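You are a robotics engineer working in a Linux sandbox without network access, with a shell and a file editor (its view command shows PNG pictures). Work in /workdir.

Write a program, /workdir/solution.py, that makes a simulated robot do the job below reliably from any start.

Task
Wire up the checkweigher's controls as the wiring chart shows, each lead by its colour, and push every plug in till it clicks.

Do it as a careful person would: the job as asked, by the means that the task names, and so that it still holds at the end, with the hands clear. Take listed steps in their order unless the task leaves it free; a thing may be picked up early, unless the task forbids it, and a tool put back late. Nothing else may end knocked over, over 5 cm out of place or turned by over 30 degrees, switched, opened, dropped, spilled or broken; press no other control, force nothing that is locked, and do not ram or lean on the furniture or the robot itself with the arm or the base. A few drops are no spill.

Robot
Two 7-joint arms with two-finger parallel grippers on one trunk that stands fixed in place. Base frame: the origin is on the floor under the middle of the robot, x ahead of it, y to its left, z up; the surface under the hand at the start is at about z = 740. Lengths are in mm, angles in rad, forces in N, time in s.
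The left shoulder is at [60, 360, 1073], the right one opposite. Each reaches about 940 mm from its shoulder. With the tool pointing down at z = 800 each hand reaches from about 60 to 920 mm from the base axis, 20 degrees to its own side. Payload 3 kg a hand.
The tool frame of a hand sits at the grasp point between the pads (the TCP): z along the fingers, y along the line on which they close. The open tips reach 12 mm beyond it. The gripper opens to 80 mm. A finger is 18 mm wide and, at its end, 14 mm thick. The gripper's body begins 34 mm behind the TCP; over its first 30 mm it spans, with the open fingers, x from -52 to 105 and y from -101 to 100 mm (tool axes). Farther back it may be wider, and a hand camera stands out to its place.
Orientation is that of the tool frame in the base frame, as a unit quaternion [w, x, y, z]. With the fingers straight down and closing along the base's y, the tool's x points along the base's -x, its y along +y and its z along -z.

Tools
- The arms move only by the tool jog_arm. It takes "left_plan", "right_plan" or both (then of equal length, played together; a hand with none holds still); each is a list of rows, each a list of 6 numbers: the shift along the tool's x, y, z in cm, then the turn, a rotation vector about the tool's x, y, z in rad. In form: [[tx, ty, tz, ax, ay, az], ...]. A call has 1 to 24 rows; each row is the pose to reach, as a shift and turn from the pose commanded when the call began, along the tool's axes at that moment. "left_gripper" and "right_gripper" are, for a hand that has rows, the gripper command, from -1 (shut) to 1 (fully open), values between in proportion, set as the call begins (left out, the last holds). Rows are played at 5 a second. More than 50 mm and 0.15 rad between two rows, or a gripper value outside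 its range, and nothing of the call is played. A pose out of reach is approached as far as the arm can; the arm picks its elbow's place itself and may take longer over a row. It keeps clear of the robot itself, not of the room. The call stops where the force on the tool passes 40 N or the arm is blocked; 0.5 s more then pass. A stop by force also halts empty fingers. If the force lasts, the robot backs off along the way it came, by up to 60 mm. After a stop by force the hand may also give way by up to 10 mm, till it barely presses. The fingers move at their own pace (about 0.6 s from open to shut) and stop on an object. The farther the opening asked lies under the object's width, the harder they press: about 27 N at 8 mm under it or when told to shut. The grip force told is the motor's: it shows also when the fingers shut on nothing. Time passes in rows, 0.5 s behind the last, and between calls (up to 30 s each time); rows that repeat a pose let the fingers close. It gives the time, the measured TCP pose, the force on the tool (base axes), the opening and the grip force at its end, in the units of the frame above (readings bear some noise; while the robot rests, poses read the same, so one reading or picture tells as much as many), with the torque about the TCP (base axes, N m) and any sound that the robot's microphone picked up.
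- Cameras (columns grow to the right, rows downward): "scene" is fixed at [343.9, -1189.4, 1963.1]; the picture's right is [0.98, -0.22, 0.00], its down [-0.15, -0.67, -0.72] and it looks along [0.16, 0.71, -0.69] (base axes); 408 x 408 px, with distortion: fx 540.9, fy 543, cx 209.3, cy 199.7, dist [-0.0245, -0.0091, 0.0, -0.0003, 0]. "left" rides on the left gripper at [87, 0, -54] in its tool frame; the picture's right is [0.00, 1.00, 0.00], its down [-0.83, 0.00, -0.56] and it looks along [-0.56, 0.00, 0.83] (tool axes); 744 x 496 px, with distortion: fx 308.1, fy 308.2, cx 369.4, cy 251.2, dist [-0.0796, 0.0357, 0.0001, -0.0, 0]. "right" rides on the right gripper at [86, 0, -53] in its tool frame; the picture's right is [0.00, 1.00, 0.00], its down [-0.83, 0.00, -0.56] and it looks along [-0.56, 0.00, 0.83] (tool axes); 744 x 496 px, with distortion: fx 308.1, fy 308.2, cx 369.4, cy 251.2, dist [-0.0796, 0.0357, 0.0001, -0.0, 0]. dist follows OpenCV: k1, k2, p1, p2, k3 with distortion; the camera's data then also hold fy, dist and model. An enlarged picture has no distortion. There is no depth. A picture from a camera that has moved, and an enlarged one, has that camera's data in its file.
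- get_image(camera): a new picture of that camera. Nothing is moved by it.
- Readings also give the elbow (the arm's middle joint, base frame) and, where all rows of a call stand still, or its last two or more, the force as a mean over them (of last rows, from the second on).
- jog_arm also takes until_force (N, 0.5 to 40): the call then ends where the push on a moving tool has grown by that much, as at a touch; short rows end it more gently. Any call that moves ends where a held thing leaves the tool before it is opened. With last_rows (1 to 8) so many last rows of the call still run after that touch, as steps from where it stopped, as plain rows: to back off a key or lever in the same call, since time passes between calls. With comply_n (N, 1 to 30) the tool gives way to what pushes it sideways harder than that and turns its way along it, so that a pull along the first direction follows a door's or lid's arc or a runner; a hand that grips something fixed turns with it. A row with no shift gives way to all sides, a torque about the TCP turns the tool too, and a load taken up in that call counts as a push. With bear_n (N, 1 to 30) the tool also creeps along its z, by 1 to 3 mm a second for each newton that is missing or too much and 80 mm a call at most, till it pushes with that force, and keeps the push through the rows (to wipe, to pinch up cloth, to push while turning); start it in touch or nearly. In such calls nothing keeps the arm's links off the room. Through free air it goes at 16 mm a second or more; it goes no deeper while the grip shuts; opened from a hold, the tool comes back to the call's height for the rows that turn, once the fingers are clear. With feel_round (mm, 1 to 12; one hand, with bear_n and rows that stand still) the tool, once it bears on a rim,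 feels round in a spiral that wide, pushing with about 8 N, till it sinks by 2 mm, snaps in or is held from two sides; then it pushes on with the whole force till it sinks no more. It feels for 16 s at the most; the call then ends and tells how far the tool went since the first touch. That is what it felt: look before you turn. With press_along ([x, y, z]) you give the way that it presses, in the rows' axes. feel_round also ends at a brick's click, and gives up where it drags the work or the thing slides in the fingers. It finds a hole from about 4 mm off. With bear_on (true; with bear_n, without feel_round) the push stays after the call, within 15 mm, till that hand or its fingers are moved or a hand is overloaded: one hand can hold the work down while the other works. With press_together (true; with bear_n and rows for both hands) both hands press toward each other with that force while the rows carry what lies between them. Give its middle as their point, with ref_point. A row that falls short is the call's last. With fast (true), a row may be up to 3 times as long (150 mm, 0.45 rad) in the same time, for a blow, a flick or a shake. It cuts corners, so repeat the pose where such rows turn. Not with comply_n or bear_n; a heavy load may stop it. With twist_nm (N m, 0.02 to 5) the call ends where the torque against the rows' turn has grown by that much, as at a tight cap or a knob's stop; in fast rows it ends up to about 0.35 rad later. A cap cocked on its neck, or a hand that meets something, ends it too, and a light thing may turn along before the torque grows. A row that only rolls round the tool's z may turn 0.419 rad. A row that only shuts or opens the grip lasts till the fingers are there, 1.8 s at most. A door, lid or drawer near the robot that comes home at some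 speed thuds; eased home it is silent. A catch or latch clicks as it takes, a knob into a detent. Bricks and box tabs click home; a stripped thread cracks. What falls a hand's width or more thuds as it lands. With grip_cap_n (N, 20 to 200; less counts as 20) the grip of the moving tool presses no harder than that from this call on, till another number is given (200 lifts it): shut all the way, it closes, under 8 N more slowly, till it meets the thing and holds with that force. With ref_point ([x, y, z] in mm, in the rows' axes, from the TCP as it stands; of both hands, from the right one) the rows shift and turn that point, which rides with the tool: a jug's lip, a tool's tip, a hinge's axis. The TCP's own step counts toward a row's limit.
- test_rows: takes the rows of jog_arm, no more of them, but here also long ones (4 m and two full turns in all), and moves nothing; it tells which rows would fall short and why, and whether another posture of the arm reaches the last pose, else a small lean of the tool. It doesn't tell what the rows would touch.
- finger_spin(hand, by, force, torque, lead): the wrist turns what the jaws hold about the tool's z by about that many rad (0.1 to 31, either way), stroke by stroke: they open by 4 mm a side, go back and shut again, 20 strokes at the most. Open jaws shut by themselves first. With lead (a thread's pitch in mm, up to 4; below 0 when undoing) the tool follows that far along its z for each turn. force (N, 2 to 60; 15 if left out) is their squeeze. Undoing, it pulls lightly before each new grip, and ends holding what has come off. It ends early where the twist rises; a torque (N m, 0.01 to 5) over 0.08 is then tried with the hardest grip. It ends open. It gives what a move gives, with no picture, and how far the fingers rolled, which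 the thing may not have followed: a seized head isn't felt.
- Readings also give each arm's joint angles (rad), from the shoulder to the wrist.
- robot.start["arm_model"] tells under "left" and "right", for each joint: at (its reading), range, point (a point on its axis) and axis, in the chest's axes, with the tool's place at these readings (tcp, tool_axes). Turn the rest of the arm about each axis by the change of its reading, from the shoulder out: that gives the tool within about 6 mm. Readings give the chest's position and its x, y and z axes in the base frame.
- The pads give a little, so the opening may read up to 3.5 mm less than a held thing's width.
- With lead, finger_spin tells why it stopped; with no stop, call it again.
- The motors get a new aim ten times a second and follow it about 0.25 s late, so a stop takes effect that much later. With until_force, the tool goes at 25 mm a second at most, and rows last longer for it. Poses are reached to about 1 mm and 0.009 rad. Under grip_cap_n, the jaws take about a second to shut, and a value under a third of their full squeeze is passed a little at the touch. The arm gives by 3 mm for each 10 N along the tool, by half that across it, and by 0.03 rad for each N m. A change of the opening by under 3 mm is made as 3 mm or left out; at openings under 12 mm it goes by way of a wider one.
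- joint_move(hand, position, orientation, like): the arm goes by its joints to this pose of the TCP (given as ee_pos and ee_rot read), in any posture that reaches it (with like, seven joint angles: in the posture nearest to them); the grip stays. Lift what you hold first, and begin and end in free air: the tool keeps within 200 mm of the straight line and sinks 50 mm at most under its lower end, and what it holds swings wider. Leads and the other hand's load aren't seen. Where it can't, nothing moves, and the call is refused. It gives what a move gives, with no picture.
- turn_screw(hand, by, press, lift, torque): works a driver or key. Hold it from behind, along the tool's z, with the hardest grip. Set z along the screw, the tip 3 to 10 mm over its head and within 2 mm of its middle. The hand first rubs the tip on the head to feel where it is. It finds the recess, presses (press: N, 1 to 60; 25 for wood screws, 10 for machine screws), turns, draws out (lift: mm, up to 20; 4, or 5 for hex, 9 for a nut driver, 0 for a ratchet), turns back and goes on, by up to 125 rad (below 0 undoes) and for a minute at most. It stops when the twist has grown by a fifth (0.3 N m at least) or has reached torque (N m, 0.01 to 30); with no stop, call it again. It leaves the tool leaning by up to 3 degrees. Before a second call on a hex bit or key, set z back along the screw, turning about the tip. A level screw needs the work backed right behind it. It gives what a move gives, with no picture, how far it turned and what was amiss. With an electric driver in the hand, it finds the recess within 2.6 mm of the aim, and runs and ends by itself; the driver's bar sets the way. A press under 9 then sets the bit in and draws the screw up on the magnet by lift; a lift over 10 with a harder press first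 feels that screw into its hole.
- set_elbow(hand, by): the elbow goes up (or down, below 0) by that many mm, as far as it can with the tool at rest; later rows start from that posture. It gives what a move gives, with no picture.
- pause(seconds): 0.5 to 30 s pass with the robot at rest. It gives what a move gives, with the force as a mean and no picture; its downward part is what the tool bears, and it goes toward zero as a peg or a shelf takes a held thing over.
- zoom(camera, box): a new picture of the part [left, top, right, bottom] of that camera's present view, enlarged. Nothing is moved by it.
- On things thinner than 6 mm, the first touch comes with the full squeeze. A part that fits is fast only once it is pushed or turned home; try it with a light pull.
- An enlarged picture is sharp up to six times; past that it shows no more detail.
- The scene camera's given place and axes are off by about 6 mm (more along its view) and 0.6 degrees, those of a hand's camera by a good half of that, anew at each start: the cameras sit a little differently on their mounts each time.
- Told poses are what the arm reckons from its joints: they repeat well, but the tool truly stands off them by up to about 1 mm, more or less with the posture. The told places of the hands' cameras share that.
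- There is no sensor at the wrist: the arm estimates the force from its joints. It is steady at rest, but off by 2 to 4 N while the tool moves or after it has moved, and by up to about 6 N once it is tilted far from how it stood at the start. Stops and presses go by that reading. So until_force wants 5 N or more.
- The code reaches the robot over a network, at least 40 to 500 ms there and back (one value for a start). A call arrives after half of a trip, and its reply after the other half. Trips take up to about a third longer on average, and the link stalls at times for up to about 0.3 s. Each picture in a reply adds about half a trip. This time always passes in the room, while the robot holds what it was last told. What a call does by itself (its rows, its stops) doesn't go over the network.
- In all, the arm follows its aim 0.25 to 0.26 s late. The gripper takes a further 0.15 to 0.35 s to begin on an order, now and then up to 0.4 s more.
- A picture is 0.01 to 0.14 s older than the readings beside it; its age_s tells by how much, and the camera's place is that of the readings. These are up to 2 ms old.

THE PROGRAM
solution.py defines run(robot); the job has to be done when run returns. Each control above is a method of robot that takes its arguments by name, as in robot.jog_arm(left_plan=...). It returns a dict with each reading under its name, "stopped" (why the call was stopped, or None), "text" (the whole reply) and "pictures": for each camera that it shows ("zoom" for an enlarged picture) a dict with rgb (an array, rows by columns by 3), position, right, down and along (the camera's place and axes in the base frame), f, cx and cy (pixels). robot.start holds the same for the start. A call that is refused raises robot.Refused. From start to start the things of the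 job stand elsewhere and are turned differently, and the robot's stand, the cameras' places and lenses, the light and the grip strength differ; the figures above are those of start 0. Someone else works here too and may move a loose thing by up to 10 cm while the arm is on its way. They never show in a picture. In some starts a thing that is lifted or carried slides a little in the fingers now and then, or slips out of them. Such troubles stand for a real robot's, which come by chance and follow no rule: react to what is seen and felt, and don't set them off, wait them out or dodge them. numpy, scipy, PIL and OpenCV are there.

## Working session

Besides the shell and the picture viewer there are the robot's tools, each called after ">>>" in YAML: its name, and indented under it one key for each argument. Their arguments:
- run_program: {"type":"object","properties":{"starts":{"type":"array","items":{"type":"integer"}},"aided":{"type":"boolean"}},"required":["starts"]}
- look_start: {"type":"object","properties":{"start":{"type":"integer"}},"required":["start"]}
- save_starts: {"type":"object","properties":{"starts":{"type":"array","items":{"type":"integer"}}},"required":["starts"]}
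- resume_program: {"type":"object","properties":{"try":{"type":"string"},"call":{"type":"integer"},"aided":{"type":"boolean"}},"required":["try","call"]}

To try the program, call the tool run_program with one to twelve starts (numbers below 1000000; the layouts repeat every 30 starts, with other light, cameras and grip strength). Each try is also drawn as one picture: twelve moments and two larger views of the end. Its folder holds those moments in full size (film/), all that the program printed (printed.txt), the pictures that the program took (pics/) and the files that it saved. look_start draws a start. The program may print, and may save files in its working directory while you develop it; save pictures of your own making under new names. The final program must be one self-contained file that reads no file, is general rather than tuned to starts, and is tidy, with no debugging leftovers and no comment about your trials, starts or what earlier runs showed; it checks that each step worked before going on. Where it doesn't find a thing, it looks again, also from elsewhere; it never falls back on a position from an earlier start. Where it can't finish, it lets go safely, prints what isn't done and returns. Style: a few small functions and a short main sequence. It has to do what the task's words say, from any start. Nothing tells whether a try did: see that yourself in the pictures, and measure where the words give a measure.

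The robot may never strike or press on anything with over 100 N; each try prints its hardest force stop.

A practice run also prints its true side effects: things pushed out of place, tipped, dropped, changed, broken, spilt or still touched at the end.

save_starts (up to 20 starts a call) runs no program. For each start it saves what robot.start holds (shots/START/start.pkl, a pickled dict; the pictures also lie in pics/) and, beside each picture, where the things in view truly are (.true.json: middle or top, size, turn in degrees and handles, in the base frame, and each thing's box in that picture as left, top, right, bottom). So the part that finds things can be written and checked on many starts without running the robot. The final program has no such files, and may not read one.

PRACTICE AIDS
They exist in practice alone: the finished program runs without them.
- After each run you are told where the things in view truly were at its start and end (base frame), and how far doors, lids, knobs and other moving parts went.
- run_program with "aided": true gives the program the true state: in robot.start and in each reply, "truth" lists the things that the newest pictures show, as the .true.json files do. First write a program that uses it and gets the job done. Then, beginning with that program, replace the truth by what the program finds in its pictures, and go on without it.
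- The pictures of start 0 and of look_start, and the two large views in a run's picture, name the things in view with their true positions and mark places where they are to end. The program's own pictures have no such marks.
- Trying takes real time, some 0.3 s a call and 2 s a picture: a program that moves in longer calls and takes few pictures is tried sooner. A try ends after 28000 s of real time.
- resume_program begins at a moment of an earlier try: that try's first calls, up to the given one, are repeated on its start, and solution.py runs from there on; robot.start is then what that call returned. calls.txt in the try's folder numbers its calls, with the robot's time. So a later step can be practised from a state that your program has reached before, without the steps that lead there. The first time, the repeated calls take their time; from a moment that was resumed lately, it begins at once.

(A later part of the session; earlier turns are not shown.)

View /workdir/v/a.png

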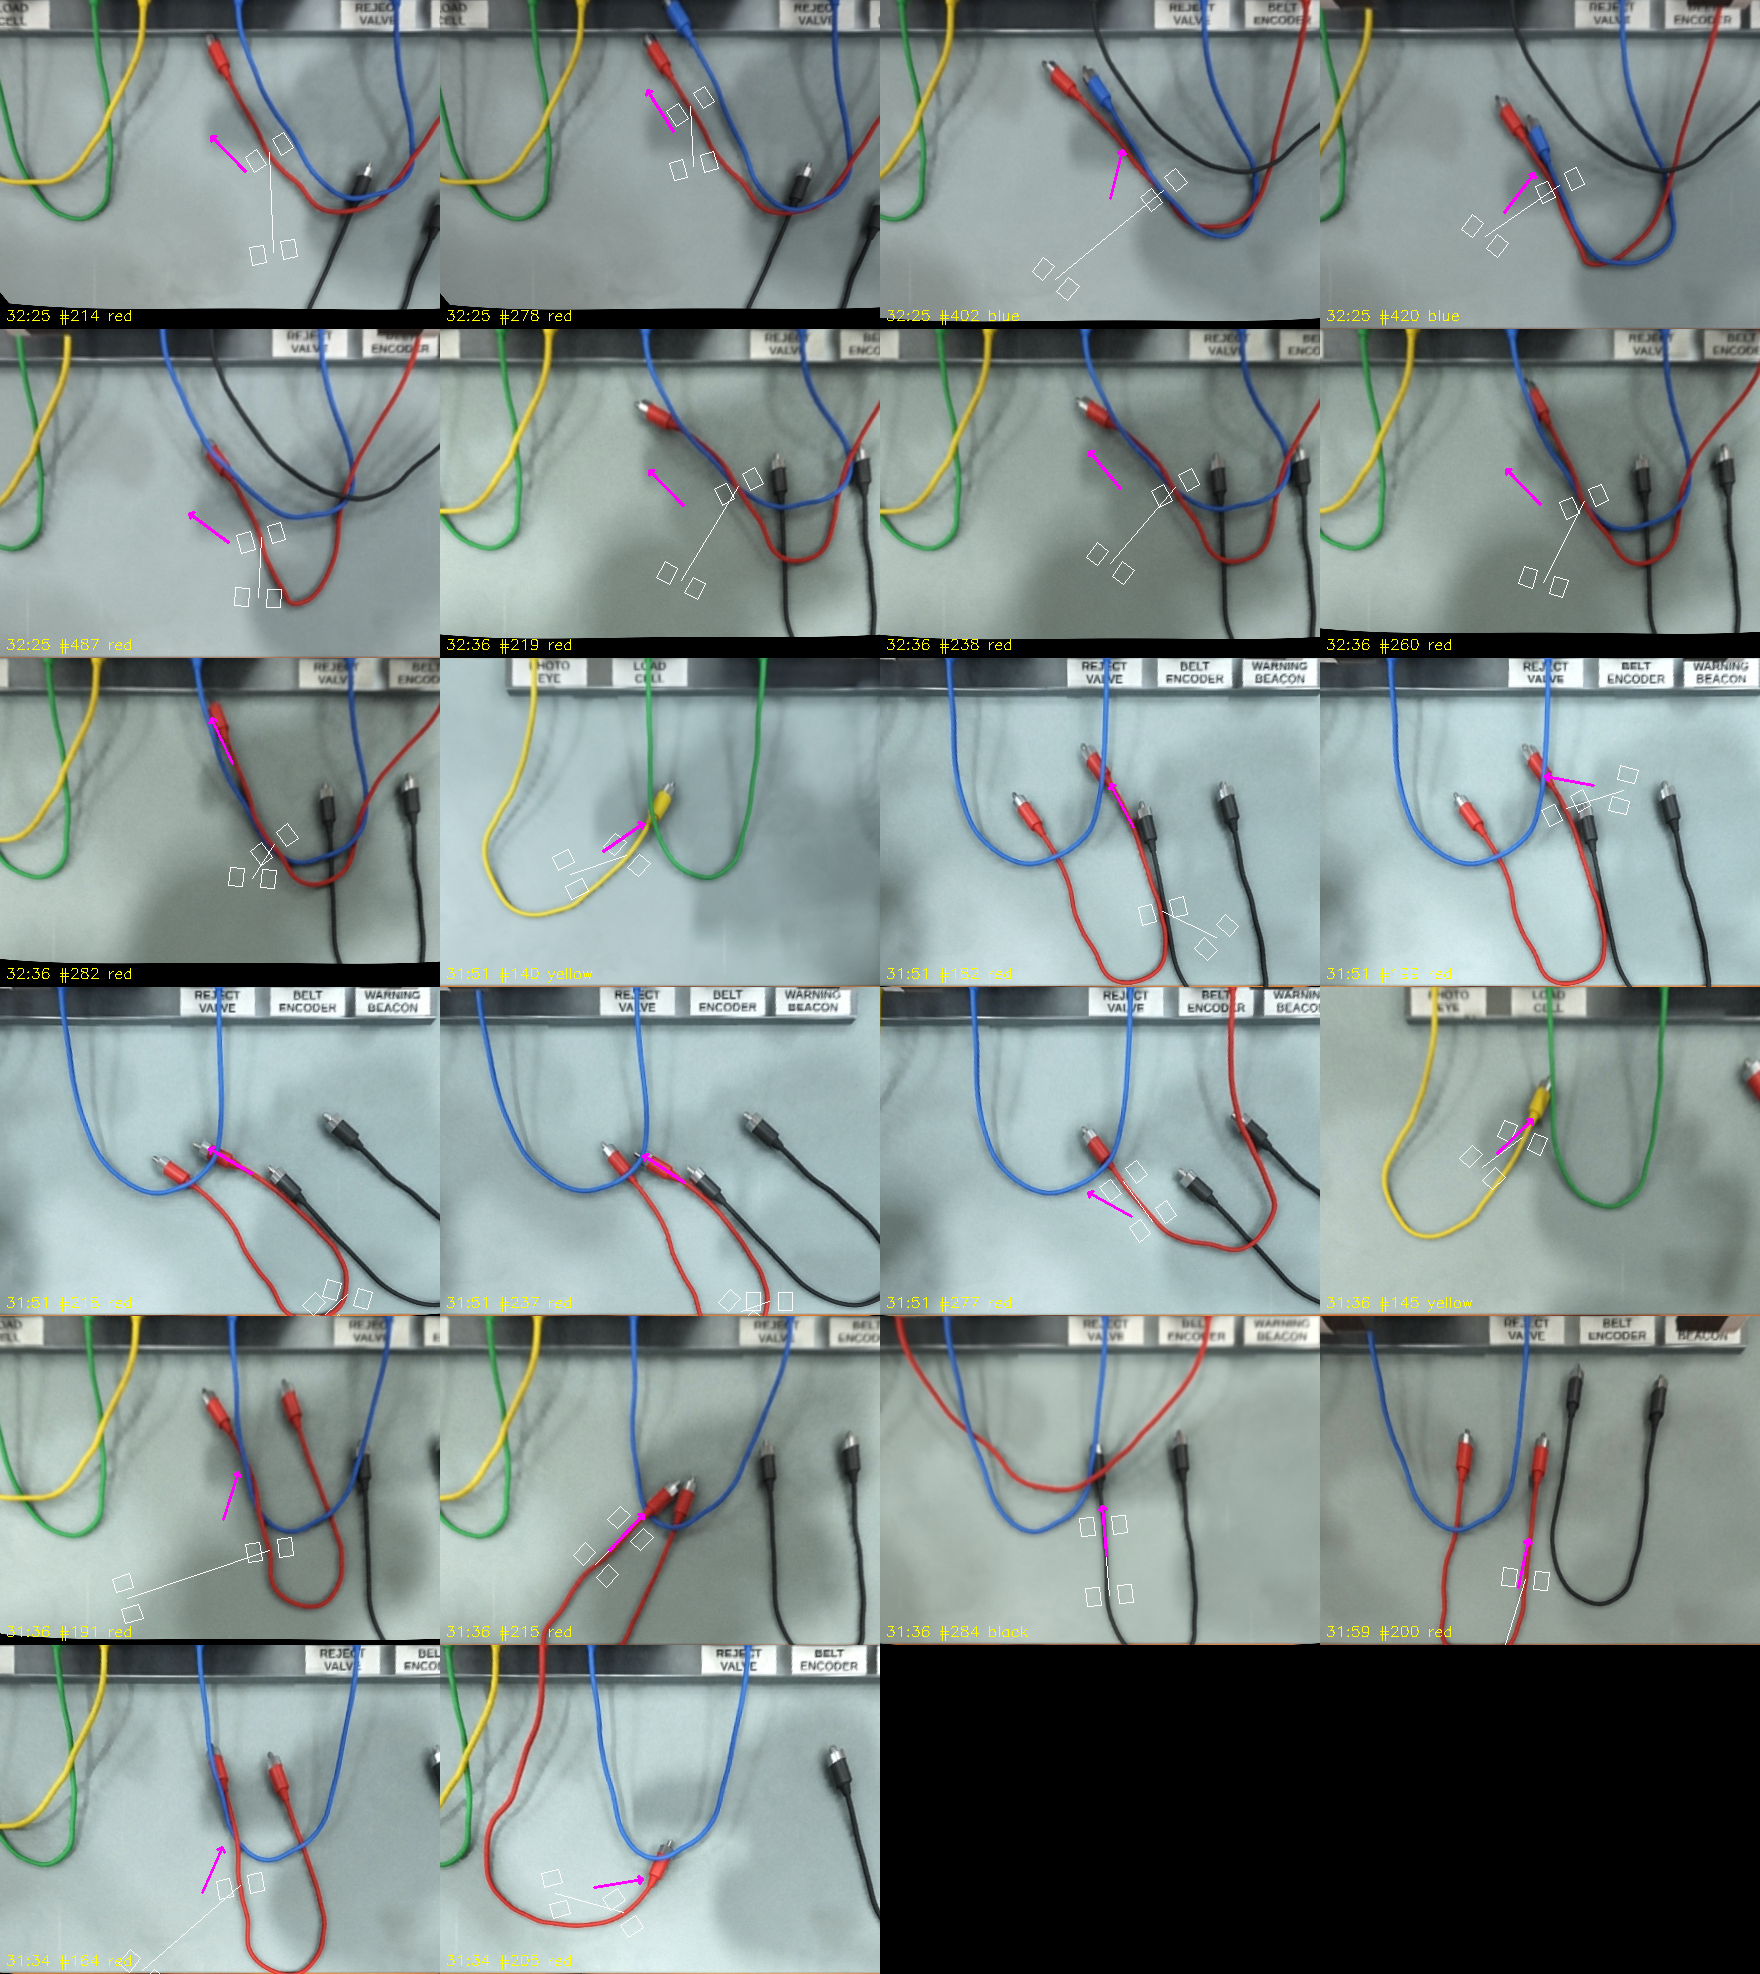

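>>> run_program:
  starts: [28,58,6,36,66,25,55,56,86,21,34,24]
  aided: true

```text
start 28: the program ran to its end; ended at 593 s after 373 calls; force stops 0; side effects: none; picture: runs/033_start28/film.png
truly, at the start (base frame, mm): green lead middle [524.0, 150.0, 744.0]; green plug middle [644.0, 186.0, 747.0], turned -94.0 degrees; green plug middle [652.0, 108.0, 747.0], turned -92.0 degrees; yellow lead middle [496.0, 221.0, 744.0]; yellow plug middle [583.0, 320.0, 747.0], turned -60.0 degrees; yellow plug middle [625.0, 246.0, 747.0], turned -61.0 degrees; red lead middle [467.0, -107.0, 743.0]; red plug middle [549.0, -6.0, 748.0], turned -55.0 degrees; red plug middle [596.0, -75.0, 747.0], turned -62.0 degrees; blue lead middle [546.0, -1.0, 743.0]; blue plug middle [671.0, 39.0, 747.0], turned -91.0 degrees; blue plug middle [670.0, -45.0, 747.0], turned -91.0 degrees; black lead middle [543.0, -129.0, 744.0]; black plug middle [675.0, -134.0, 747.0], turned -109.0 degrees; black plug middle [643.0, -212.0, 747.0], turned -111.0 degrees
truly, at the end (base frame, mm): green lead middle [623.0, 165.0, 758.0]; green plug middle [745.0, 215.0, 780.0], turned -90.0 degrees; green plug middle [745.0, 114.0, 780.0], turned -90.0 degrees; yellow lead middle [635.0, 194.0, 763.0]; yellow plug middle [745.0, 315.0, 780.0], turned -90.0 degrees; yellow plug middle [745.0, 72.0, 780.0], turned -90.0 degrees; red lead middle [641.0, -106.0, 764.0]; red plug middle [745.0, -240.0, 780.0], turned -90.0 degrees; blue lead middle [624.0, -83.0, 757.0]; blue plug middle [745.0, -12.0, 780.0], turned -90.0 degrees; black lead middle [641.0, -190.0, 759.0]; black plug middle [745.0, -325.0, 780.0], turned -91.0 degrees

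start 58: the program ran to its end; ended at 649 s after 374 calls; force stops 0; side effects: none; picture: runs/033_start58/film.png
truly, at the start (base frame, mm): green lead middle [524.0, 150.0, 744.0]; green plug middle [644.0, 186.0, 747.0], turned -94.0 degrees; green plug middle [652.0, 108.0, 747.0], turned -92.0 degrees; yellow lead middle [496.0, 221.0, 744.0]; yellow plug middle [583.0, 320.0, 747.0], turned -60.0 degrees; yellow plug middle [625.0, 246.0, 747.0], turned -61.0 degrees; red lead middle [467.0, -107.0, 743.0]; red plug middle [549.0, -6.0, 748.0], turned -55.0 degrees; red plug middle [596.0, -75.0, 747.0], turned -62.0 degrees; blue lead middle [546.0, -1.0, 743.0]; blue plug middle [671.0, 39.0, 747.0], turned -91.0 degrees; blue plug middle [670.0, -45.0, 747.0], turned -91.0 degrees; black lead middle [543.0, -129.0, 744.0]; black plug middle [675.0, -134.0, 747.0], turned -109.0 degrees; black plug middle [643.0, -211.0, 747.0], turned -111.0 degrees
truly, at the end (base frame, mm): green lead middle [623.0, 165.0, 757.0]; green plug middle [744.0, 215.0, 779.0], turned -90.0 degrees; green plug middle [745.0, 114.0, 780.0], turned -90.0 degrees; yellow lead middle [636.0, 188.0, 762.0]; yellow plug middle [745.0, 315.0, 780.0], turned -90.0 degrees; yellow plug middle [745.0, 72.0, 779.0], turned -90.0 degrees; red lead middle [643.0, -105.0, 759.0]; red plug middle [745.0, 30.0, 780.0], turned -90.0 degrees; red plug middle [745.0, -240.0, 780.0], turned -90.0 degrees; blue lead middle [624.0, -81.0, 760.0]; blue plug middle [745.0, -12.0, 780.0], turned -90.0 degrees; blue plug middle [745.0, -150.0, 780.0], turned -90.0 degrees; black lead middle [641.0, -191.0, 760.0]; black plug middle [745.0, -54.0, 780.0], turned -89.0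 degrees; black plug middle [745.0, -324.0, 780.0], turned -91.0 degrees

start 6: the program ran to its end; ended at 759 s after 384 calls; force stops 0; side effects: none; picture: runs/033_start6/film.png
truly, at the start (base frame, mm): green lead middle [453.0, 185.0, 743.0]; green plug middle [575.0, 233.0, 747.0], turned -87.0 degrees; green plug middle [579.0, 150.0, 747.0], turned -87.0 degrees; yellow lead middle [426.0, 410.0, 743.0]; yellow plug middle [556.0, 391.0, 747.0], turned -117.0 degrees; yellow plug middle [518.0, 316.0, 747.0], turned -117.0 degrees; red lead middle [444.0, 4.0, 744.0]; red plug middle [564.0, 65.0, 747.0], turned -79.0 degrees; red plug middle [571.0, -18.0, 747.0], turned -83.0 degrees; blue lead middle [418.0, 38.0, 743.0]; blue plug middle [530.0, 106.0, 747.0], turned -78.0 degrees; blue plug middle [548.0, 25.0, 747.0], turned -79.0 degrees; black lead middle [393.0, -146.0, 743.0]; black plug middle [512.0, -91.0, 747.0], turned -84.0 degrees; black plug middle [521.0, -175.0, 747.0], turned -84.0 degrees; wiring chart middle [884.0, 82.0, 873.0], turned -89.0 degrees
truly, at the end (base frame, mm): green lead middle [523.0, 212.0, 758.0]; green plug middle [644.0, 265.0, 779.0], turned -90.0 degrees; green plug middle [645.0, 164.0, 780.0], turned -90.0 degrees; yellow lead middle [535.0, 245.0, 763.0]; yellow plug middle [645.0, 365.0, 780.0], turned -90.0 degrees; yellow plug middle [645.0, 122.0, 780.0], turned -90.0 degrees; red lead middle [540.0, -55.0, 764.0]; red plug middle [645.0, 80.0, 780.0], turned -90.0 degrees; red plug middle [645.0, -190.0, 780.0], turned -90.0 degrees; blue lead middle [524.0, -30.0, 758.0]; blue plug middle [645.0, 38.0, 780.0], turned -90.0 degrees; blue plug middle [645.0,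 -99.0, 780.0], turned -91.0 degrees; black lead middle [541.0, -138.0, 764.0]; black plug middle [645.0, -4.0, 780.0], turned -90.0 degrees; black plug middle [645.0, -275.0, 780.0], turned -90.0 degrees

start 36: the program ran to its end; ended at 619 s after 376 calls; force stops 0; side effects: none; picture: runs/033_start36/film.png
truly, at the start (base frame, mm): green lead middle [453.0, 185.0, 743.0]; green plug middle [575.0, 233.0, 747.0], turned -87.0 degrees; green plug middle [579.0, 149.0, 747.0], turned -87.0 degrees; yellow lead middle [426.0, 409.0, 743.0]; yellow plug middle [556.0, 391.0, 747.0], turned -117.0 degrees; yellow plug middle [518.0, 316.0, 747.0], turned -117.0 degrees; red lead middle [444.0, 4.0, 744.0]; red plug middle [564.0, 64.0, 747.0], turned -79.0 degrees; red plug middle [571.0, -18.0, 747.0], turned -83.0 degrees; blue lead middle [418.0, 38.0, 743.0]; blue plug middle [530.0, 106.0, 747.0], turned -78.0 degrees; blue plug middle [548.0, 25.0, 747.0], turned -79.0 degrees; black lead middle [393.0, -146.0, 743.0]; black plug middle [512.0, -92.0, 747.0], turned -84.0 degrees; black plug middle [521.0, -175.0, 747.0], turned -84.0 degrees; wiring chart middle [884.0, 81.0, 873.0], turned -89.0 degrees
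truly, at the end (base frame, mm): green lead middle [523.0, 211.0, 759.0]; green plug middle [645.0, 265.0, 780.0], turned -90.0 degrees; green plug middle [645.0, 164.0, 780.0], turned -90.0 degrees; yellow lead middle [535.0, 245.0, 764.0]; yellow plug middle [645.0, 365.0, 780.0], turned -90.0 degrees; yellow plug middle [645.0, 122.0, 780.0], turned -90.0 degrees; red lead middle [540.0, -55.0, 762.0]; red plug middle [645.0, 80.0, 780.0], turned -90.0 degrees; red plug middle [645.0, -190.0, 780.0], turned -90.0 degrees; blue lead middle [524.0, -30.0, 758.0]; blue plug middle [645.0, 38.0, 780.0], turned -90.0 degrees; blue plug middle [645.0, -100.0, 780.0], turned -90.0 degrees; black lead middle [541.0, -140.0, 761.0]; black plug middle [645.0, -4.0, 780.0], turned -90.0 degrees; black plug middle [645.0, -275.0, 780.0], turned -90.0 degrees

start 66: the program ran to its end; ended at 705 s after 377 calls; force stops 0; side effects: none; picture: runs/033_start66/film.png
truly, at the start (base frame, mm): green lead middle [453.0, 185.0, 743.0]; green plug middle [575.0, 233.0, 747.0], turned -87.0 degrees; green plug middle [579.0, 149.0, 747.0], turned -87.0 degrees; yellow lead middle [426.0, 409.0, 743.0]; yellow plug middle [556.0, 391.0, 747.0], turned -117.0 degrees; yellow plug middle [518.0, 316.0, 747.0], turned -117.0 degrees; red lead middle [444.0, 4.0, 744.0]; red plug middle [564.0, 64.0, 747.0], turned -79.0 degrees; red plug middle [571.0, -18.0, 747.0], turned -83.0 degrees; blue lead middle [418.0, 38.0, 743.0]; blue plug middle [530.0, 106.0, 747.0], turned -78.0 degrees; blue plug middle [548.0, 25.0, 747.0], turned -79.0 degrees; black lead middle [393.0, -146.0, 743.0]; black plug middle [512.0, -92.0, 747.0], turned -84.0 degrees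; black plug middle [521.0, -175.0, 747.0], turned -84.0 degrees; wiring chart middle [884.0, 81.0, 873.0], turned -89.0 degrees
truly, at the end (base frame, mm): green lead middle [523.0, 213.0, 760.0]; green plug middle [645.0, 265.0, 780.0], turned -90.0 degrees; green plug middle [645.0, 164.0, 780.0], turned -90.0 degrees; yellow lead middle [534.0, 243.0, 765.0]; yellow plug middle [645.0, 365.0, 780.0], turned -90.0 degrees; yellow plug middle [645.0, 122.0, 780.0], turned -90.0 degrees; red lead middle [540.0, -55.0, 763.0]; red plug middle [645.0, 80.0, 780.0], turned -90.0 degrees; red plug middle [645.0, -190.0, 780.0], turned -90.0 degrees; blue lead middle [524.0, -29.0, 758.0]; blue plug middle [645.0, 38.0, 780.0], turned -90.0 degrees; blue plug middle [645.0, -99.0, 780.0], turned -92.0 degrees; black lead middle [541.0, -138.0, 763.0]; black plug middle [645.0, -275.0, 780.0], turned -90.0 degrees

start 25: the program ran to its end; ended at 585 s after 332 calls; force stops 0; side effects: none; picture: runs/033_start25/film.png
truly, at the start (base frame, mm): green lead middle [546.0, 191.0, 743.0]; green plug middle [678.0, 187.0, 747.0], turned -110.0 degrees; green plug middle [648.0, 109.0, 747.0], turned -110.0 degrees; yellow lead middle [526.0, 303.0, 743.0]; yellow plug middle [657.0, 317.0, 747.0], turned -103.0 degrees; yellow plug middle [638.0, 235.0, 747.0], turned -103.0 degrees; red lead middle [551.0, 5.0, 743.0]; red plug middle [698.0, 8.0, 747.0], turned -103.0 degrees; red plug middle [641.0, -67.0, 747.0], turned -99.0 degrees; blue lead middle [543.0, 23.0, 744.0]; blue plug middle [668.0, 59.0, 747.0], turned -91.0 degrees; blue plug middle [666.0, -25.0, 747.0], turned -97.0 degrees; black lead middle [443.0, -130.0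, 741.0]; black plug middle [574.0, -135.0, 747.0], turned -110.0 degrees; black plug middle [545.0, -213.0, 747.0], turned -110.0 degrees
truly, at the end (base frame, mm): green lead middle [623.0, 161.0, 757.0]; green plug middle [744.0, 215.0, 779.0], turned -91.0 degrees; green plug middle [745.0, 114.0, 780.0], turned -90.0 degrees; yellow lead middle [635.0, 194.0, 763.0]; yellow plug middle [745.0, 315.0, 780.0], turned -90.0 degrees; yellow plug middle [745.0, 72.0, 780.0], turned -90.0 degrees; red lead middle [640.0, -104.0, 762.0]; red plug middle [745.0, 30.0, 780.0], turned -90.0 degrees; red plug middle [745.0, -240.0, 780.0], turned -90.0 degrees; blue lead middle [624.0, -81.0, 759.0]; blue plug middle [745.0, -12.0, 780.0], turned -90.0 degrees; blue plug middle [745.0, -150.0, 780.0], turned -90.0 degrees; black lead middle [641.0, -187.0, 764.0]; black plug middle [745.0, -54.0, 780.0], turned -90.0 degrees; black plug middle [745.0, -325.0, 780.0], turned -90.0 degrees

start 55: the program ran to its end; ended at 519 s after 325 calls; force stops 0; side effects: none; picture: runs/033_start55/film.png
truly, at the start (base frame, mm): green lead middle [546.0, 191.0, 743.0]; green plug middle [677.0, 187.0, 747.0], turned -110.0 degrees; green plug middle [648.0, 109.0, 747.0], turned -110.0 degrees; yellow lead middle [526.0, 303.0, 743.0]; yellow plug middle [656.0, 317.0, 747.0], turned -103.0 degrees; yellow plug middle [638.0, 235.0, 747.0], turned -103.0 degrees; red lead middle [551.0, 6.0, 743.0]; red plug middle [698.0, 8.0, 747.0], turned -103.0 degrees; red plug middle [641.0, -67.0, 747.0], turned -99.0 degrees; blue lead middle [543.0, 23.0, 744.0]; blue plug middle [668.0, 59.0, 747.0], turned -91.0 degrees; blue plug middle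 [666.0, -25.0, 747.0], turned -97.0 degrees; black lead middle [444.0, -130.0, 741.0]; black plug middle [574.0, -135.0, 747.0], turned -110.0 degrees; black plug middle [546.0, -213.0, 747.0], turned -110.0 degrees
truly, at the end (base frame, mm): green lead middle [623.0, 163.0, 759.0]; green plug middle [745.0, 215.0, 780.0], turned -90.0 degrees; green plug middle [745.0, 114.0, 780.0], turned -90.0 degrees; yellow lead middle [635.0, 194.0, 763.0]; yellow plug middle [745.0, 315.0, 780.0], turned -90.0 degrees; yellow plug middle [745.0, 72.0, 780.0], turned -90.0 degrees; red lead middle [641.0, -104.0, 762.0]; red plug middle [745.0, 30.0, 780.0], turned -90.0 degrees; red plug middle [745.0, -240.0, 780.0], turned -90.0 degrees; blue lead middle [624.0, -81.0, 758.0]; blue plug middle [745.0, -12.0, 780.0], turned -90.0 degrees; blue plug middle [745.0, -150.0, 780.0], turned -90.0 degrees; black lead middle [641.0, -188.0, 763.0]; black plug middle [745.0, -325.0, 780.0], turned -90.0 degrees

start 56: the program ran to its end; ended at 592 s after 312 calls; force stops 0; side effects: none; picture: runs/033_start56/film.png
truly, at the start (base frame, mm): green lead middle [431.0, 112.0, 743.0]; green plug middle [544.0, 178.0, 747.0], turned -78.0 degrees; green plug middle [561.0, 96.0, 747.0], turned -78.0 degrees; yellow lead middle [408.0, 270.0, 743.0]; yellow plug middle [529.0, 320.0, 747.0], turned -86.0 degrees; yellow plug middle [534.0, 236.0, 747.0], turned -86.0 degrees; red lead middle [406.0, -136.0, 744.0]; red plug middle [520.0, -71.0, 747.0], turned -78.0 degrees; red plug middle [536.0, -154.0, 747.0], turned -80.0 degrees; blue lead middle [460.0, 2.0, 743.0]; blue plug middle [582.0, 50.0, 747.0], turned -87.0 degrees; blue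 plug middle [586.0, -34.0, 747.0], turned -87.0 degrees; black lead middle [395.0, -230.0, 744.0]; black plug middle [518.0, -222.0, 747.0], turned -105.0 degrees; black plug middle [511.0, -302.0, 747.0], turned -105.0 degrees; wiring chart middle [869.0, 27.0, 873.0], turned -88.0 degrees
truly, at the end (base frame, mm): green lead middle [523.0, 162.0, 758.0]; green plug middle [645.0, 215.0, 780.0], turned -90.0 degrees; green plug middle [645.0, 114.0, 780.0], turned -90.0 degrees; yellow lead middle [535.0, 194.0, 763.0]; yellow plug middle [645.0, 315.0, 780.0], turned -90.0 degrees; yellow plug middle [645.0, 72.0, 780.0], turned -90.0 degrees; red lead middle [541.0, -109.0, 762.0]; red plug middle [645.0, 30.0, 780.0], turned -90.0 degrees; blue lead middle [525.0, -79.0, 757.0]; blue plug middle [645.0, -12.0, 780.0], turned -90.0 degrees; black lead middle [541.0, -191.0, 762.0]; black plug middle [645.0, -54.0, 780.0], turned -90.0 degrees; black plug middle [645.0, -325.0, 780.0], turned -90.0 degrees

start 86: the program ran to its end; ended at 499 s after 310 calls; force stops 0; side effects: none; picture: runs/033_start86/film.png
truly, at the start (base frame, mm): green lead middle [431.0, 112.0, 743.0]; green plug middle [544.0, 178.0, 747.0], turned -79.0 degrees; green plug middle [561.0, 96.0, 747.0], turned -79.0 degrees; yellow lead middle [408.0, 270.0, 743.0]; yellow plug middle [529.0, 320.0, 747.0], turned -86.0 degrees; yellow plug middle [534.0, 236.0, 747.0], turned -86.0 degrees; red lead middle [406.0, -136.0, 744.0]; red plug middle [520.0, -71.0, 747.0], turned -78.0 degrees; red plug middle [536.0, -154.0, 747.0], turned -80.0 degrees; blue lead middle [460.0, 2.0, 743.0]; blue plug middle [582.0, 50.0, 747.0], turned -87.0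 degrees; blue plug middle [586.0, -34.0, 747.0], turned -87.0 degrees; black lead middle [395.0, -231.0, 744.0]; black plug middle [518.0, -222.0, 747.0], turned -105.0 degrees; black plug middle [511.0, -303.0, 747.0], turned -105.0 degrees; wiring chart middle [869.0, 27.0, 873.0], turned -88.0 degrees
truly, at the end (base frame, mm): green lead middle [523.0, 161.0, 759.0]; green plug middle [645.0, 215.0, 780.0], turned -90.0 degrees; green plug middle [645.0, 114.0, 780.0], turned -90.0 degrees; yellow lead middle [535.0, 194.0, 764.0]; yellow plug middle [645.0, 315.0, 780.0], turned -90.0 degrees; yellow plug middle [645.0, 72.0, 780.0], turned -90.0 degrees; red lead middle [541.0, -108.0, 762.0]; red plug middle [645.0, 30.0, 780.0], turned -90.0 degrees; red plug middle [645.0, -240.0, 780.0], turned -90.0 degrees; blue lead middle [525.0, -79.0, 757.0]; blue plug middle [645.0, -12.0, 780.0], turned -90.0 degrees; blue plug middle [645.0, -150.0, 780.0], turned -90.0 degrees; black lead middle [541.0, -191.0, 761.0]; black plug middle [645.0, -54.0, 780.0], turned -90.0 degrees; black plug middle [645.0, -325.0, 780.0], turned -91.0 degrees

start 21: the program ran to its end; ended at 611 s after 373 calls; force stops 0; side effects: none; picture: runs/033_start21/film.png
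truly, at the start (base frame, mm): green lead middle [379.0, 149.0, 743.0]; green plug middle [510.0, 153.0, 747.0], turned -107.0 degrees; green plug middle [486.0, 73.0, 747.0], turned -107.0 degrees; yellow lead middle [376.0, 307.0, 743.0]; yellow plug middle [498.0, 355.0, 747.0], turned -87.0 degrees; yellow plug middle [502.0, 272.0, 747.0], turned -87.0 degrees; red lead middle [418.0, -113.0, 743.0]; red plug middle [504.0, -23.0, 747.0], turned -55.0 degrees; red plug middle [553.0, -91.0, 747.0], turned -55.0 degrees; blue lead middle [454.0, 38.0, 744.0]; blue plug middle [569.0, 93.0, 747.0], turned -81.0 degrees; blue plug middle [581.0, 10.0, 747.0], turned -81.0 degrees; black lead middle [381.0, -213.0, 743.0]; black plug middle [492.0, -142.0, 747.0], turned -76.0 degrees; black plug middle [512.0, -223.0, 747.0], turned -76.0 degrees; wiring chart middle [871.0, 2.0, 873.0], turned -89.0 degrees
truly, at the end (base frame, mm): green lead middle [523.0, 215.0, 758.0]; green plug middle [645.0, 265.0, 780.0], turned -90.0 degrees; green plug middle [645.0, 164.0, 780.0], turned -90.0 degrees; yellow lead middle [535.0, 244.0, 763.0]; yellow plug middle [645.0, 365.0, 780.0], turned -90.0 degrees; yellow plug middle [645.0, 122.0, 780.0], turned -90.0 degrees; red lead middle [541.0, -51.0, 763.0]; red plug middle [645.0, 80.0, 780.0], turned -90.0 degrees; red plug middle [645.0, -190.0, 780.0], turned -90.0 degrees; blue lead middle [526.0, -28.0, 757.0]; blue plug middle [645.0, 38.0, 780.0], turned -90.0 degrees; blue plug middle [645.0, -100.0, 780.0], turned -90.0 degrees; black lead middle [541.0, -139.0, 763.0]; black plug middle [645.0, -4.0, 780.0], turned -90.0 degrees; black plug middle [645.0, -275.0, 780.0], turned -90.0 degrees

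start 34: the program ran to its end; ended at 538 s after 334 calls; force stops 0; side effects: none; picture: runs/033_start34/film.png
truly, at the start (base frame, mm): green lead middle [415.0, 108.0, 743.0]; green plug middle [540.0, 150.0, 747.0], turned -90.0 degrees; green plug middle [540.0, 66.0, 747.0], turned -90.0 degrees; yellow lead middle [438.0, 239.0, 743.0]; yellow plug middle [555.0, 298.0, 747.0], turned -82.0 degrees; yellow plug middle [567.0, 215.0, 747.0], turned -82.0 degrees; red lead middle [396.0, -124.0, 744.0]; red plug middle [507.0, -54.0, 747.0], turned -75.0 degrees; red plug middle [528.0, -135.0, 747.0], turned -75.0 degrees; blue lead middle [451.0, -46.0, 743.0]; blue plug middle [574.0, 10.0, 747.0], turned -84.0 degrees; blue plug middle [574.0, -75.0, 747.0], turned -81.0 degrees; black lead middle [430.0, -380.0, 743.0]; black plug middle [535.0, -301.0, 747.0], turned -72.0 degrees; black plug middle [561.0, -380.0, 747.0], turned -72.0 degrees; wiring chart middle [884.0, 57.0, 873.0], turned -92.0 degrees
truly, at the end (base frame, mm): green lead middle [523.0, 112.0, 759.0]; green plug middle [645.0, 165.0, 780.0], turned -90.0 degrees; green plug middle [645.0, 64.0, 780.0], turned -90.0 degrees; yellow lead middle [535.0, 144.0, 764.0]; yellow plug middle [645.0, 265.0, 780.0], turned -90.0 degrees; yellow plug middle [645.0, 22.0, 780.0], turned -90.0 degrees; red lead middle [541.0, -155.0, 764.0]; red plug middle [645.0, -20.0, 780.0], turned -90.0 degrees; red plug middle [645.0, -290.0, 780.0], turned -90.0 degrees; blue lead middle [525.0, -130.0, 757.0]; blue plug middle [645.0, -62.0, 780.0], turned -90.0 degrees; blue plug middle [645.0, -200.0, 780.0], turned -90.0 degrees; black lead middle [541.0, -240.0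, 760.0]; black plug middle [645.0, -104.0, 780.0], turned -90.0 degrees; black plug middle [645.0, -375.0, 780.0], turned -90.0 degrees

start 24: the program ran to its end; ended at 798 s after 426 calls; force stops 0; side effects: none; picture: runs/033_start24/film.png
truly, at the start (base frame, mm): green lead middle [499.0, 172.0, 744.0]; green plug middle [609.0, 234.0, 747.0], turned -79.0 degrees; green plug middle [632.0, 154.0, 747.0], turned -80.0 degrees; yellow lead middle [448.0, 375.0, 743.0]; yellow plug middle [577.0, 350.0, 747.0], turned -119.0 degrees; yellow plug middle [536.0, 277.0, 747.0], turned -119.0 degrees; red lead middle [503.0, -78.0, 743.0]; red plug middle [630.0, -46.0, 747.0], turned -94.0 degrees; red plug middle [624.0, -129.0, 747.0], turned -94.0 degrees; blue lead middle [478.0, 117.0, 744.0]; blue plug middle [612.0, 105.0, 748.0], turned -111.0 degrees; blue plug middle [571.0, 29.0, 747.0], turned -115.0 degrees; black lead middle [423.0, -192.0, 743.0]; black plug middle [498.0, -85.0, 748.0], turned -53.0 degrees; black plug middle [548.0, -151.0, 747.0], turned -53.0 degrees
truly, at the end (base frame, mm): green lead middle [573.0, 216.0, 758.0]; green plug middle [695.0, 265.0, 780.0], turned -90.0 degrees; green plug middle [695.0, 164.0, 780.0], turned -90.0 degrees; yellow lead middle [584.0, 245.0, 763.0]; yellow plug middle [694.0, 365.0, 780.0], turned -90.0 degrees; yellow plug middle [695.0, 122.0, 780.0], turned -90.0 degrees; red lead middle [591.0, -56.0, 760.0]; red plug middle [695.0, 80.0, 780.0], turned -90.0 degrees; red plug middle [695.0, -189.0, 780.0], turned -91.0 degrees; blue lead middle [575.0, -25.0, 758.0]; blue plug middle [695.0, 38.0, 780.0], turned -90.0 degrees; blue plug middle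 [695.0, -100.0, 780.0], turned -90.0 degrees; black lead middle [593.0, -145.0, 762.0]; black plug middle [695.0, -4.0, 780.0], turned -90.0 degrees; black plug middle [695.0, -275.0, 780.0], turned -90.0 degrees
```

```bash
cd /workdir && python3 dev/sm.py 33 | head -120; wc -l dev/p1.py dev/p2.py dev/p3.py; cat dev/final.sh dev/mk.sh
```

```text
===== 033_start6 #382 
#133    ! []  OUT OF REACH  <yellow photo eye left>
#142   close [-118.6 195.2] -23.91 0.56 room 0.00  <yellow port 2 left>
#144   tow True 260.00 [-152.2 211.7] [-188.2 246.4] PLAN 11.51 40.00 50 -20 [-162.3 215.2] -46.90 26.98 17.57 17.57 
#150   towed [0.4 -0.3 3.0] 3.40 [0.6 -0.6 -0.4]  <yellow port 2 left>
#160   close [-154.0 206.0] -50.81 0.59 room 16.52  <yellow port 2 left>
#186   close [-91.2 -31.2] 27.25 0.48 room 0.00  <red port 3 left>
#188   tow True 260.00 [-231.9 -59.8] [-256.0 88.2] PLAN 55.81 150.00 150 -80 [-177.1 -29.3] -28.19 14.09 20.25 20.25 
#195   towed [0.4 -0.1 3.2] 3.40 [0.7 0.5 1.1]  <red port 3 left>
#210   close [-175.1 -48.1] -53.82 0.48 room 0.00  <red port 3 left>
#212   tow True 260.00 [-197.8 -4.5] [-241.0 62.9] PLAN 16.18 50.00 80 0 [-214.5 20.6] -57.94 27.69 17.94 17.94 
#218   towed [0.0 -0.9 3.0] 3.40 [-0.2 0.0 1.2]  <red port 3 left>
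#233   close [-175.1 27.1] -28.29 0.59 room 42.46  <red port 3 left>
#241   sight -24.00 None [2.672, -0.935, -2.094, 2.039, -1.679, 0.826, 1.606]  <red port 3 left>
#258   close [-164.9 -67.4] -25.96 0.54 room 0.00  <red belt encoder right>
#260   tow True 260.00 [-206.5 -42.9] [-250.3 -2.0] PLAN 17.32 50.00 60 -10 [-229.4 -48.1] -63.22 28.51 17.30 17.30 
#266   towed [-0.2 0.0 2.3] 3.40 [1.1 -0.9 2.1]  <red belt encoder right>
#276   close [-237.3 -74.1] -80.77 0.63 room 16.98  <red belt encoder right>
#298   close [-152.8 -172.5] 3.46 0.39 room 0.00  <black port 5 right>
#300   tow True 185.00 [-210.1 -177.0] [-280.0 -181.2] PLAN 10.60 60.00 70 0 [-220.0 -177.2] 3.84 29.09 21.96 21.96 
#306   towed [-0.1 -0.5 2.2] 3.40 [-0.1 1.1 3.4]  <black port 5 right>
#317   close [-218.1 -170.6] 8.27 0.54 room 25.12  <black port 5 right>
#373  check load cell [-1.2 0.1 0.0] -0.07 0.47 green 
#377    ! pushed again load cell 1.18 True -0.01 [-24.7 4.8 6.5] 13.30  <black warning beacon right>
===== 033_start21 #371 
#95   close [-172.5 -21.6] -59.17 0.55 room 24.97  <green port 1 left>
#138   close [-141.0 170.4] -37.06 0.49 room 0.00  <yellow port 2 left>
#140   tow True 260.00 [-185.5 207.6] [-222.1 255.2] PLAN 15.26 60.00 60 -10 [-186.5 206.7] -54.24 26.83 24.42 24.42 
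#156   close [-184.0 203.5] -55.96 0.61 room 21.70  <yellow port 2 left>
#180   close [-110.8 -174.3] 34.94 0.48 room 1.57  <red belt encoder right>
#182   tow True 260.00 [-253.5 -237.4] [-270.2 -295.1] PLAN 84.53 160.00 60 60 [-148.4 -197.3] 28.13 9.43 16.56 16.56 
#186   grasp [-0.1 0.1 0.0] 6.70 [1.4 -0.2 0.9]  <red belt encoder right>
#188   towed [-0.2 0.0 2.3] 6.70 [0.2 0.8 0.2]  <red belt encoder right>
#199   close [-162.0 -184.7] 56.18 0.47 room 4.84  <red belt encoder right>
#201   tow True 215.00 [-183.9 -216.8] [-153.6 -243.0] PLAN 105.02 40.00 40 90 [-160.6 -203.4] 100.06 18.96 12.09 6.68 
#218   close [-136.8 -205.6] 63.71 0.53 room 22.38  <red belt encoder right>
#239   close [-186.1 -136.0] 51.04 0.48 room 0.20  <red port 3 right>
#241   tow True 260.00 [-210.4 -166.4] [-241.8 -205.3] PLAN 15.79 40.00 50 0 [-227.9 -166.9] 64.89 26.47 16.06 16.06 
#244    ! [] stopped in row 3 (right hand): the force on the tool changed by as much as was asked; the commanded pose now lies on the row's line, as far along as the tool  <red port 3 right>
#244   grasp [0.5 0.3 3.4] 17.90 [1.1 0.6 2.9]  <red port 3 right>
#254   close [-181.1 -128.3] 69.31 0.53 room 0.06  <red port 3 right>
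#256   tow True 260.00 [-199.6 -174.0] [-236.3 -221.5] PLAN 17.94 50.00 60 -10 [-213.6 -176.7] 62.63 30.65 19.75 19.75 
#272   close [-210.2 -170.0] 81.88 0.64 room 20.92  <red port 3 right>
#278    ! steep route [0.227, 0.295, 0.426, 2.512, 1.545, 0.131, -2.162]  <red port 3 right>
#294   close [-149.3 -307.5] 39.35 0.59 room 8.01  <black warning beacon right>
#296   tow True 235.00 [-178.2 -332.8] [-216.8 -364.5] PLAN 7.40 40.00 50 0 [-185.6 -339.2] 39.08 27.82 24.32 24.32 
#313   close [-185.4 -341.4] 40.49 0.62 room 29.58  <black warning beacon right>
#319    ! steep route [0.963, 0.243, -0.632, 2.63, 1.946, 0.298, -2.236]  <black warning beacon right>
#340    ! steep route [1.028, 0.332, -0.529, 2.494, 1.826, 0.295, -2.061]  <black port 5 right>
===== 033_start24 #424 
#95   close [-45.6 64.5] 70.20 0.50 room 67.26  <green port 1 left>
#97   tow True 260.00 [-175.2 19.0] [-213.9 163.9] PLAN 96.57 200.00 150 0 [-107.2 5.9] -30.01 10.05 35.74 9.18 
#114   close [-139.6 -53.0] -60.05 0.44 room 3.43  <green port 1 left>
#116   tow True 260.00 [-159.9 -9.4] [-199.9 35.4] PLAN 14.42 50.00 60 10 [-169.5 -4.6] -52.79 27.07 21.06 21.06 
#132   close [-177.3 -47.6] -74.27 0.48 room 6.53  <green port 1 left>
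#136   grasp [0.2 -0.5 2.0] 13.10 [-3.2 0.1 4.7]  <green port 1 left>
#175   close [-147.3 191.0] -31.16 0.50 room 2.02  <yellow port 2 left>
#177   tow True 260.00 [-179.3 210.9] [-215.9 244.9] PLAN 12.54 40.00 50 -10 [-196.2 208.9] -55.37 27.12 16.56 16.56 
#193   close [-187.1 207.9] -57.17 0.57 room 26.37  <yellow port 2 left>
#257  seen black [-167.7 -154.4] -3.96 0.30 0.21 
#263   close [-154.4 -150.5] 25.44 0.40 room 0.00  <black port 5 right>
#265   tow True 260.00 [-196.9 -171.7] [-251.1 -197.5] PLAN 9.00 50.00 60 0 [-205.7 -175.9] 25.44 27.72 17.97 17.97 
#282   close [-207.6 -176.2] 25.35 0.59 room 28.83  <black port 5 right>
#303   close [-113.6 -211.1] -36.21 0.55 room 1.68  <black warning beacon right>
#305   tow True 260.00 [-244.6 -80.8] [-245.5 -50.8] PLAN 159.55 190.00 30 -10 [-133.5 -197.9] -39.48 0.00 20.24 20.24 
#323   close [-138.7 -202.2] -45.02 0.49 room 2.91  <black warning beacon right>
#325   tow True 260.00 [-240.2 -70.8] [-250.7 -42.7] PLAN 158.63 170.00 30 0 [-157.7 -182.8] -46.96 3.18 22.38 22.38 
#343   close [-157.3 -181.4] -50.35 0.51 room 3.57  <black warning beacon right>
#345   tow True 260.00 [-232.4 -78.6] [-266.0 57.3] PLAN 75.07 130.00 140 -10 [-225.5 -65.8] -67.62 14.22 11.81 11.81 
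#348    ! [] stopped in row 3 (right hand): the force on the tool changed by as much as was asked; the commanded pose now lies on the row's line, as far along as the tool  <black warning beacon right>
#349   grasp [0.2 0.1 2.9] 0.00 [-0.2 -1.0 3.9]  <black warning beacon right>
#361   close [-158.4 -179.5] -43.80 0.50 room 4.17  <black warning beacon right>
#363   tow True 260.00 [-235.8 -78.9] [-261.7 68.9] PLAN 52.32 130.00 150 -10 [-228.7 -56.3] -70.50 22.54 13.58 13.58 
#380   close [-234.3 -39.6] -102.67 0.61 room 27.93  <black warning beacon right>
#413    ! pushed again port 3 0.36 True 0.50 [-21.5 3.9 4.6] 13.30  <black warning beacon right>
===== 033_start25 #330 
#138   close [-109.1 187.0] -22.57 0.46 room 3.75  <yellow port 2 left>
#140   tow True 260.00 [-161.3 210.4] [-211.3 259.5] PLAN 15.03 60.00 70 -20 [-171.0 214.8] -48.80 29.58 18.18 18.18 
#156   close [-167.0 211.1] -47.95 0.58 room 24.86  <yellow port 2 left>
#180   close [-67.0 -21.0] -13.31 0.55 room 7.49  <red port 3 right>
#182   tow True 260.00 [-102.8 -12.5] [-148.8 7.2] PLAN 8.40 40.00 50 -10 [-110.9 -6.3] -19.67 27.59 20.74 20.74 
#188   towed [0.7 -0.2 2.5] 3.10 [1.6 -0.3 -0.4]  <red port 3 right>
#201   close [-113.4 -4.4] -20.80 0.51 room 28.75  <red port 3 left>
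#246   close [-190.1 -162.7] -22.73 0.50 room 1.73  <black port 5 right>
#248   tow True 155.00 [-235.0 -145.4] [-284.5 -151.8] PLAN 11.69 50.00 50 30 [-234.5 -154.7] -3.40 25.66 17.96 17.96 
#265   close [-235.5 -156.0] -6.69 0.63 room 28.12  <black port 5 right>
#286   close [-206.9 -253.4] -67.20 0.64 room 66.64  <black warning beacon right>
#321  check load cell [-1.2 0.3 0.0] 0.77 0.46 green 
#325    ! pushed again load cell 1.24 True 0.15 [-23.7 5.4 5.8] 13.30  <black warning beacon right>
===== 033_start28 #371 
#138   close [-73.7 204.1] 25.79 0.58 room 4.66  <yellow port 2 left>
#140   tow True 260.00 [-213.4 190.2] [-258.5 211.7] PLAN 25.04 150.00 50 10 [-123.4 152.1] -34.30 21.38 20.02 20.02 
#156   close [-148.8 147.0] -46.19 0.60 room 28.90  <yellow port 2 left>
#180   close [-173.0 -92.2] 7.23 0.49 room 0.00  <red port 3 right>
#182    ! on top: black  <red port 3 right>
#189   close [-88.8 -163.1] -18.75 0.52 room 0.31  <black port 5 right>
#191   tow True 260.00 [-133.4 -147.9] [-139.3 -118.5] PLAN 109.86 50.00 30 -60 [-102.0 -152.2] -42.19 12.45 11.25 11.25 
#208   close [-97.6 -147.6] -28.47 0.44 room 8.08  <black port 5 right>
#212   grasp [0.4 -0.9 2.0] 13.40 [1.6 -1.5 5.7]  <black port 5 right>
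#217   held [-0.4 0.0 -2.5] 0.38 0.47 13.20 black  <black port 5 right>
#251   close [-178.1 -72.2] 25.49 0.51 room 0.00  <red port 3 right>
#253   tow True 260.00 [-243.3 -114.4] [-293.4 -189.2] PLAN 18.91 80.00 90 20 [-242.5 -127.5] 47.36 26.09 23.17 23.17 
#270   close [-244.9 -125.0] 55.07 0.59 room 21.34  <red port 3 right>
#291   close [-136.5 -134.3] 79.33 0.55 room 0.02  <red belt encoder right>
#293   tow True 260.00 [-197.7 -191.5] [-240.4 -165.5] PLAN 12.60 110.00 50 10 [-137.3 -217.4] -27.28 28.61 17.42 17.42 
#309   close [-138.1 -183.5] -4.69 0.52 room 0.58  <red belt encoder right>
#311   tow True 260.00 [-220.7 -162.7] [-277.7 -143.8] PLAN 63.93 90.00 60 30 [-216.2 -202.2] -57.92 30.39 10.37 10.37 
#327   close [-194.6 -179.0] -34.67 0.52 room 7.18  <red belt encoder right>
#330    ! [] stopped in row 3 (right hand): the force on the tool changed by as much as was asked; the commanded pose now lies on the row's line, as far along as the tool  <red belt encoder right>
#331   grasp [1.0 -0.0 2.5] 13.20 [5.9 1.6 2.9]  <red belt encoder right>
#336   held [-1.7 -0.4 -2.6] -0.07 0.48 13.20 red  <red belt encoder right>
#348  check reject valve [-1.5 0.1 0.0] -1.77 0.43 blue 
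#352    ! pushed again reject valve 1.45 True 0.65 [-19.2 1.8 3.9] 13.40  <red belt encoder right>
===== 033_start34 #332 
#162   close [-128.8 -56.1] 17.19 0.52 room 3.69  <red port 3 right>
#164    ! on top: black  <red port 3 right>
#208    ! []  OUT OF REACH  <black port 5 right>
#218   close [-128.8 -56.5] 17.69 0.46 room 4.30  <red port 3 right>
#220   tow True 260.00 [-233.4 -76.0] [-321.5 5.5] PLAN 23.60 110.00 120 -50 [-228.2 -50.8] -20.94 30.64 16.14 16.14 
#227   towed [1.7 1.8 2.6] 2.80 [-0.2 -0.7 -0.2]  <red port 3 right>
  200 dev/p1.py
  205 dev/p2.py
  514 dev/p3.py
  919 total
cd /workdir && cat dev/p1.py dev/p2.py dev/p3.py | grep -v '^\s*dbg(' > solution.py && python3 -c "import ast;ast.parse(open('solution.py').read())"
cd /workdir && cat dev/p1.py dev/p2.py dev/p3.py dev/rec.py > solution.py && python3 -c "import ast;ast.parse(open('solution.py').read())"Exception ignored on flushing sys.stdout:
BrokenPipeError: [Errno 32] Broken pipe
```

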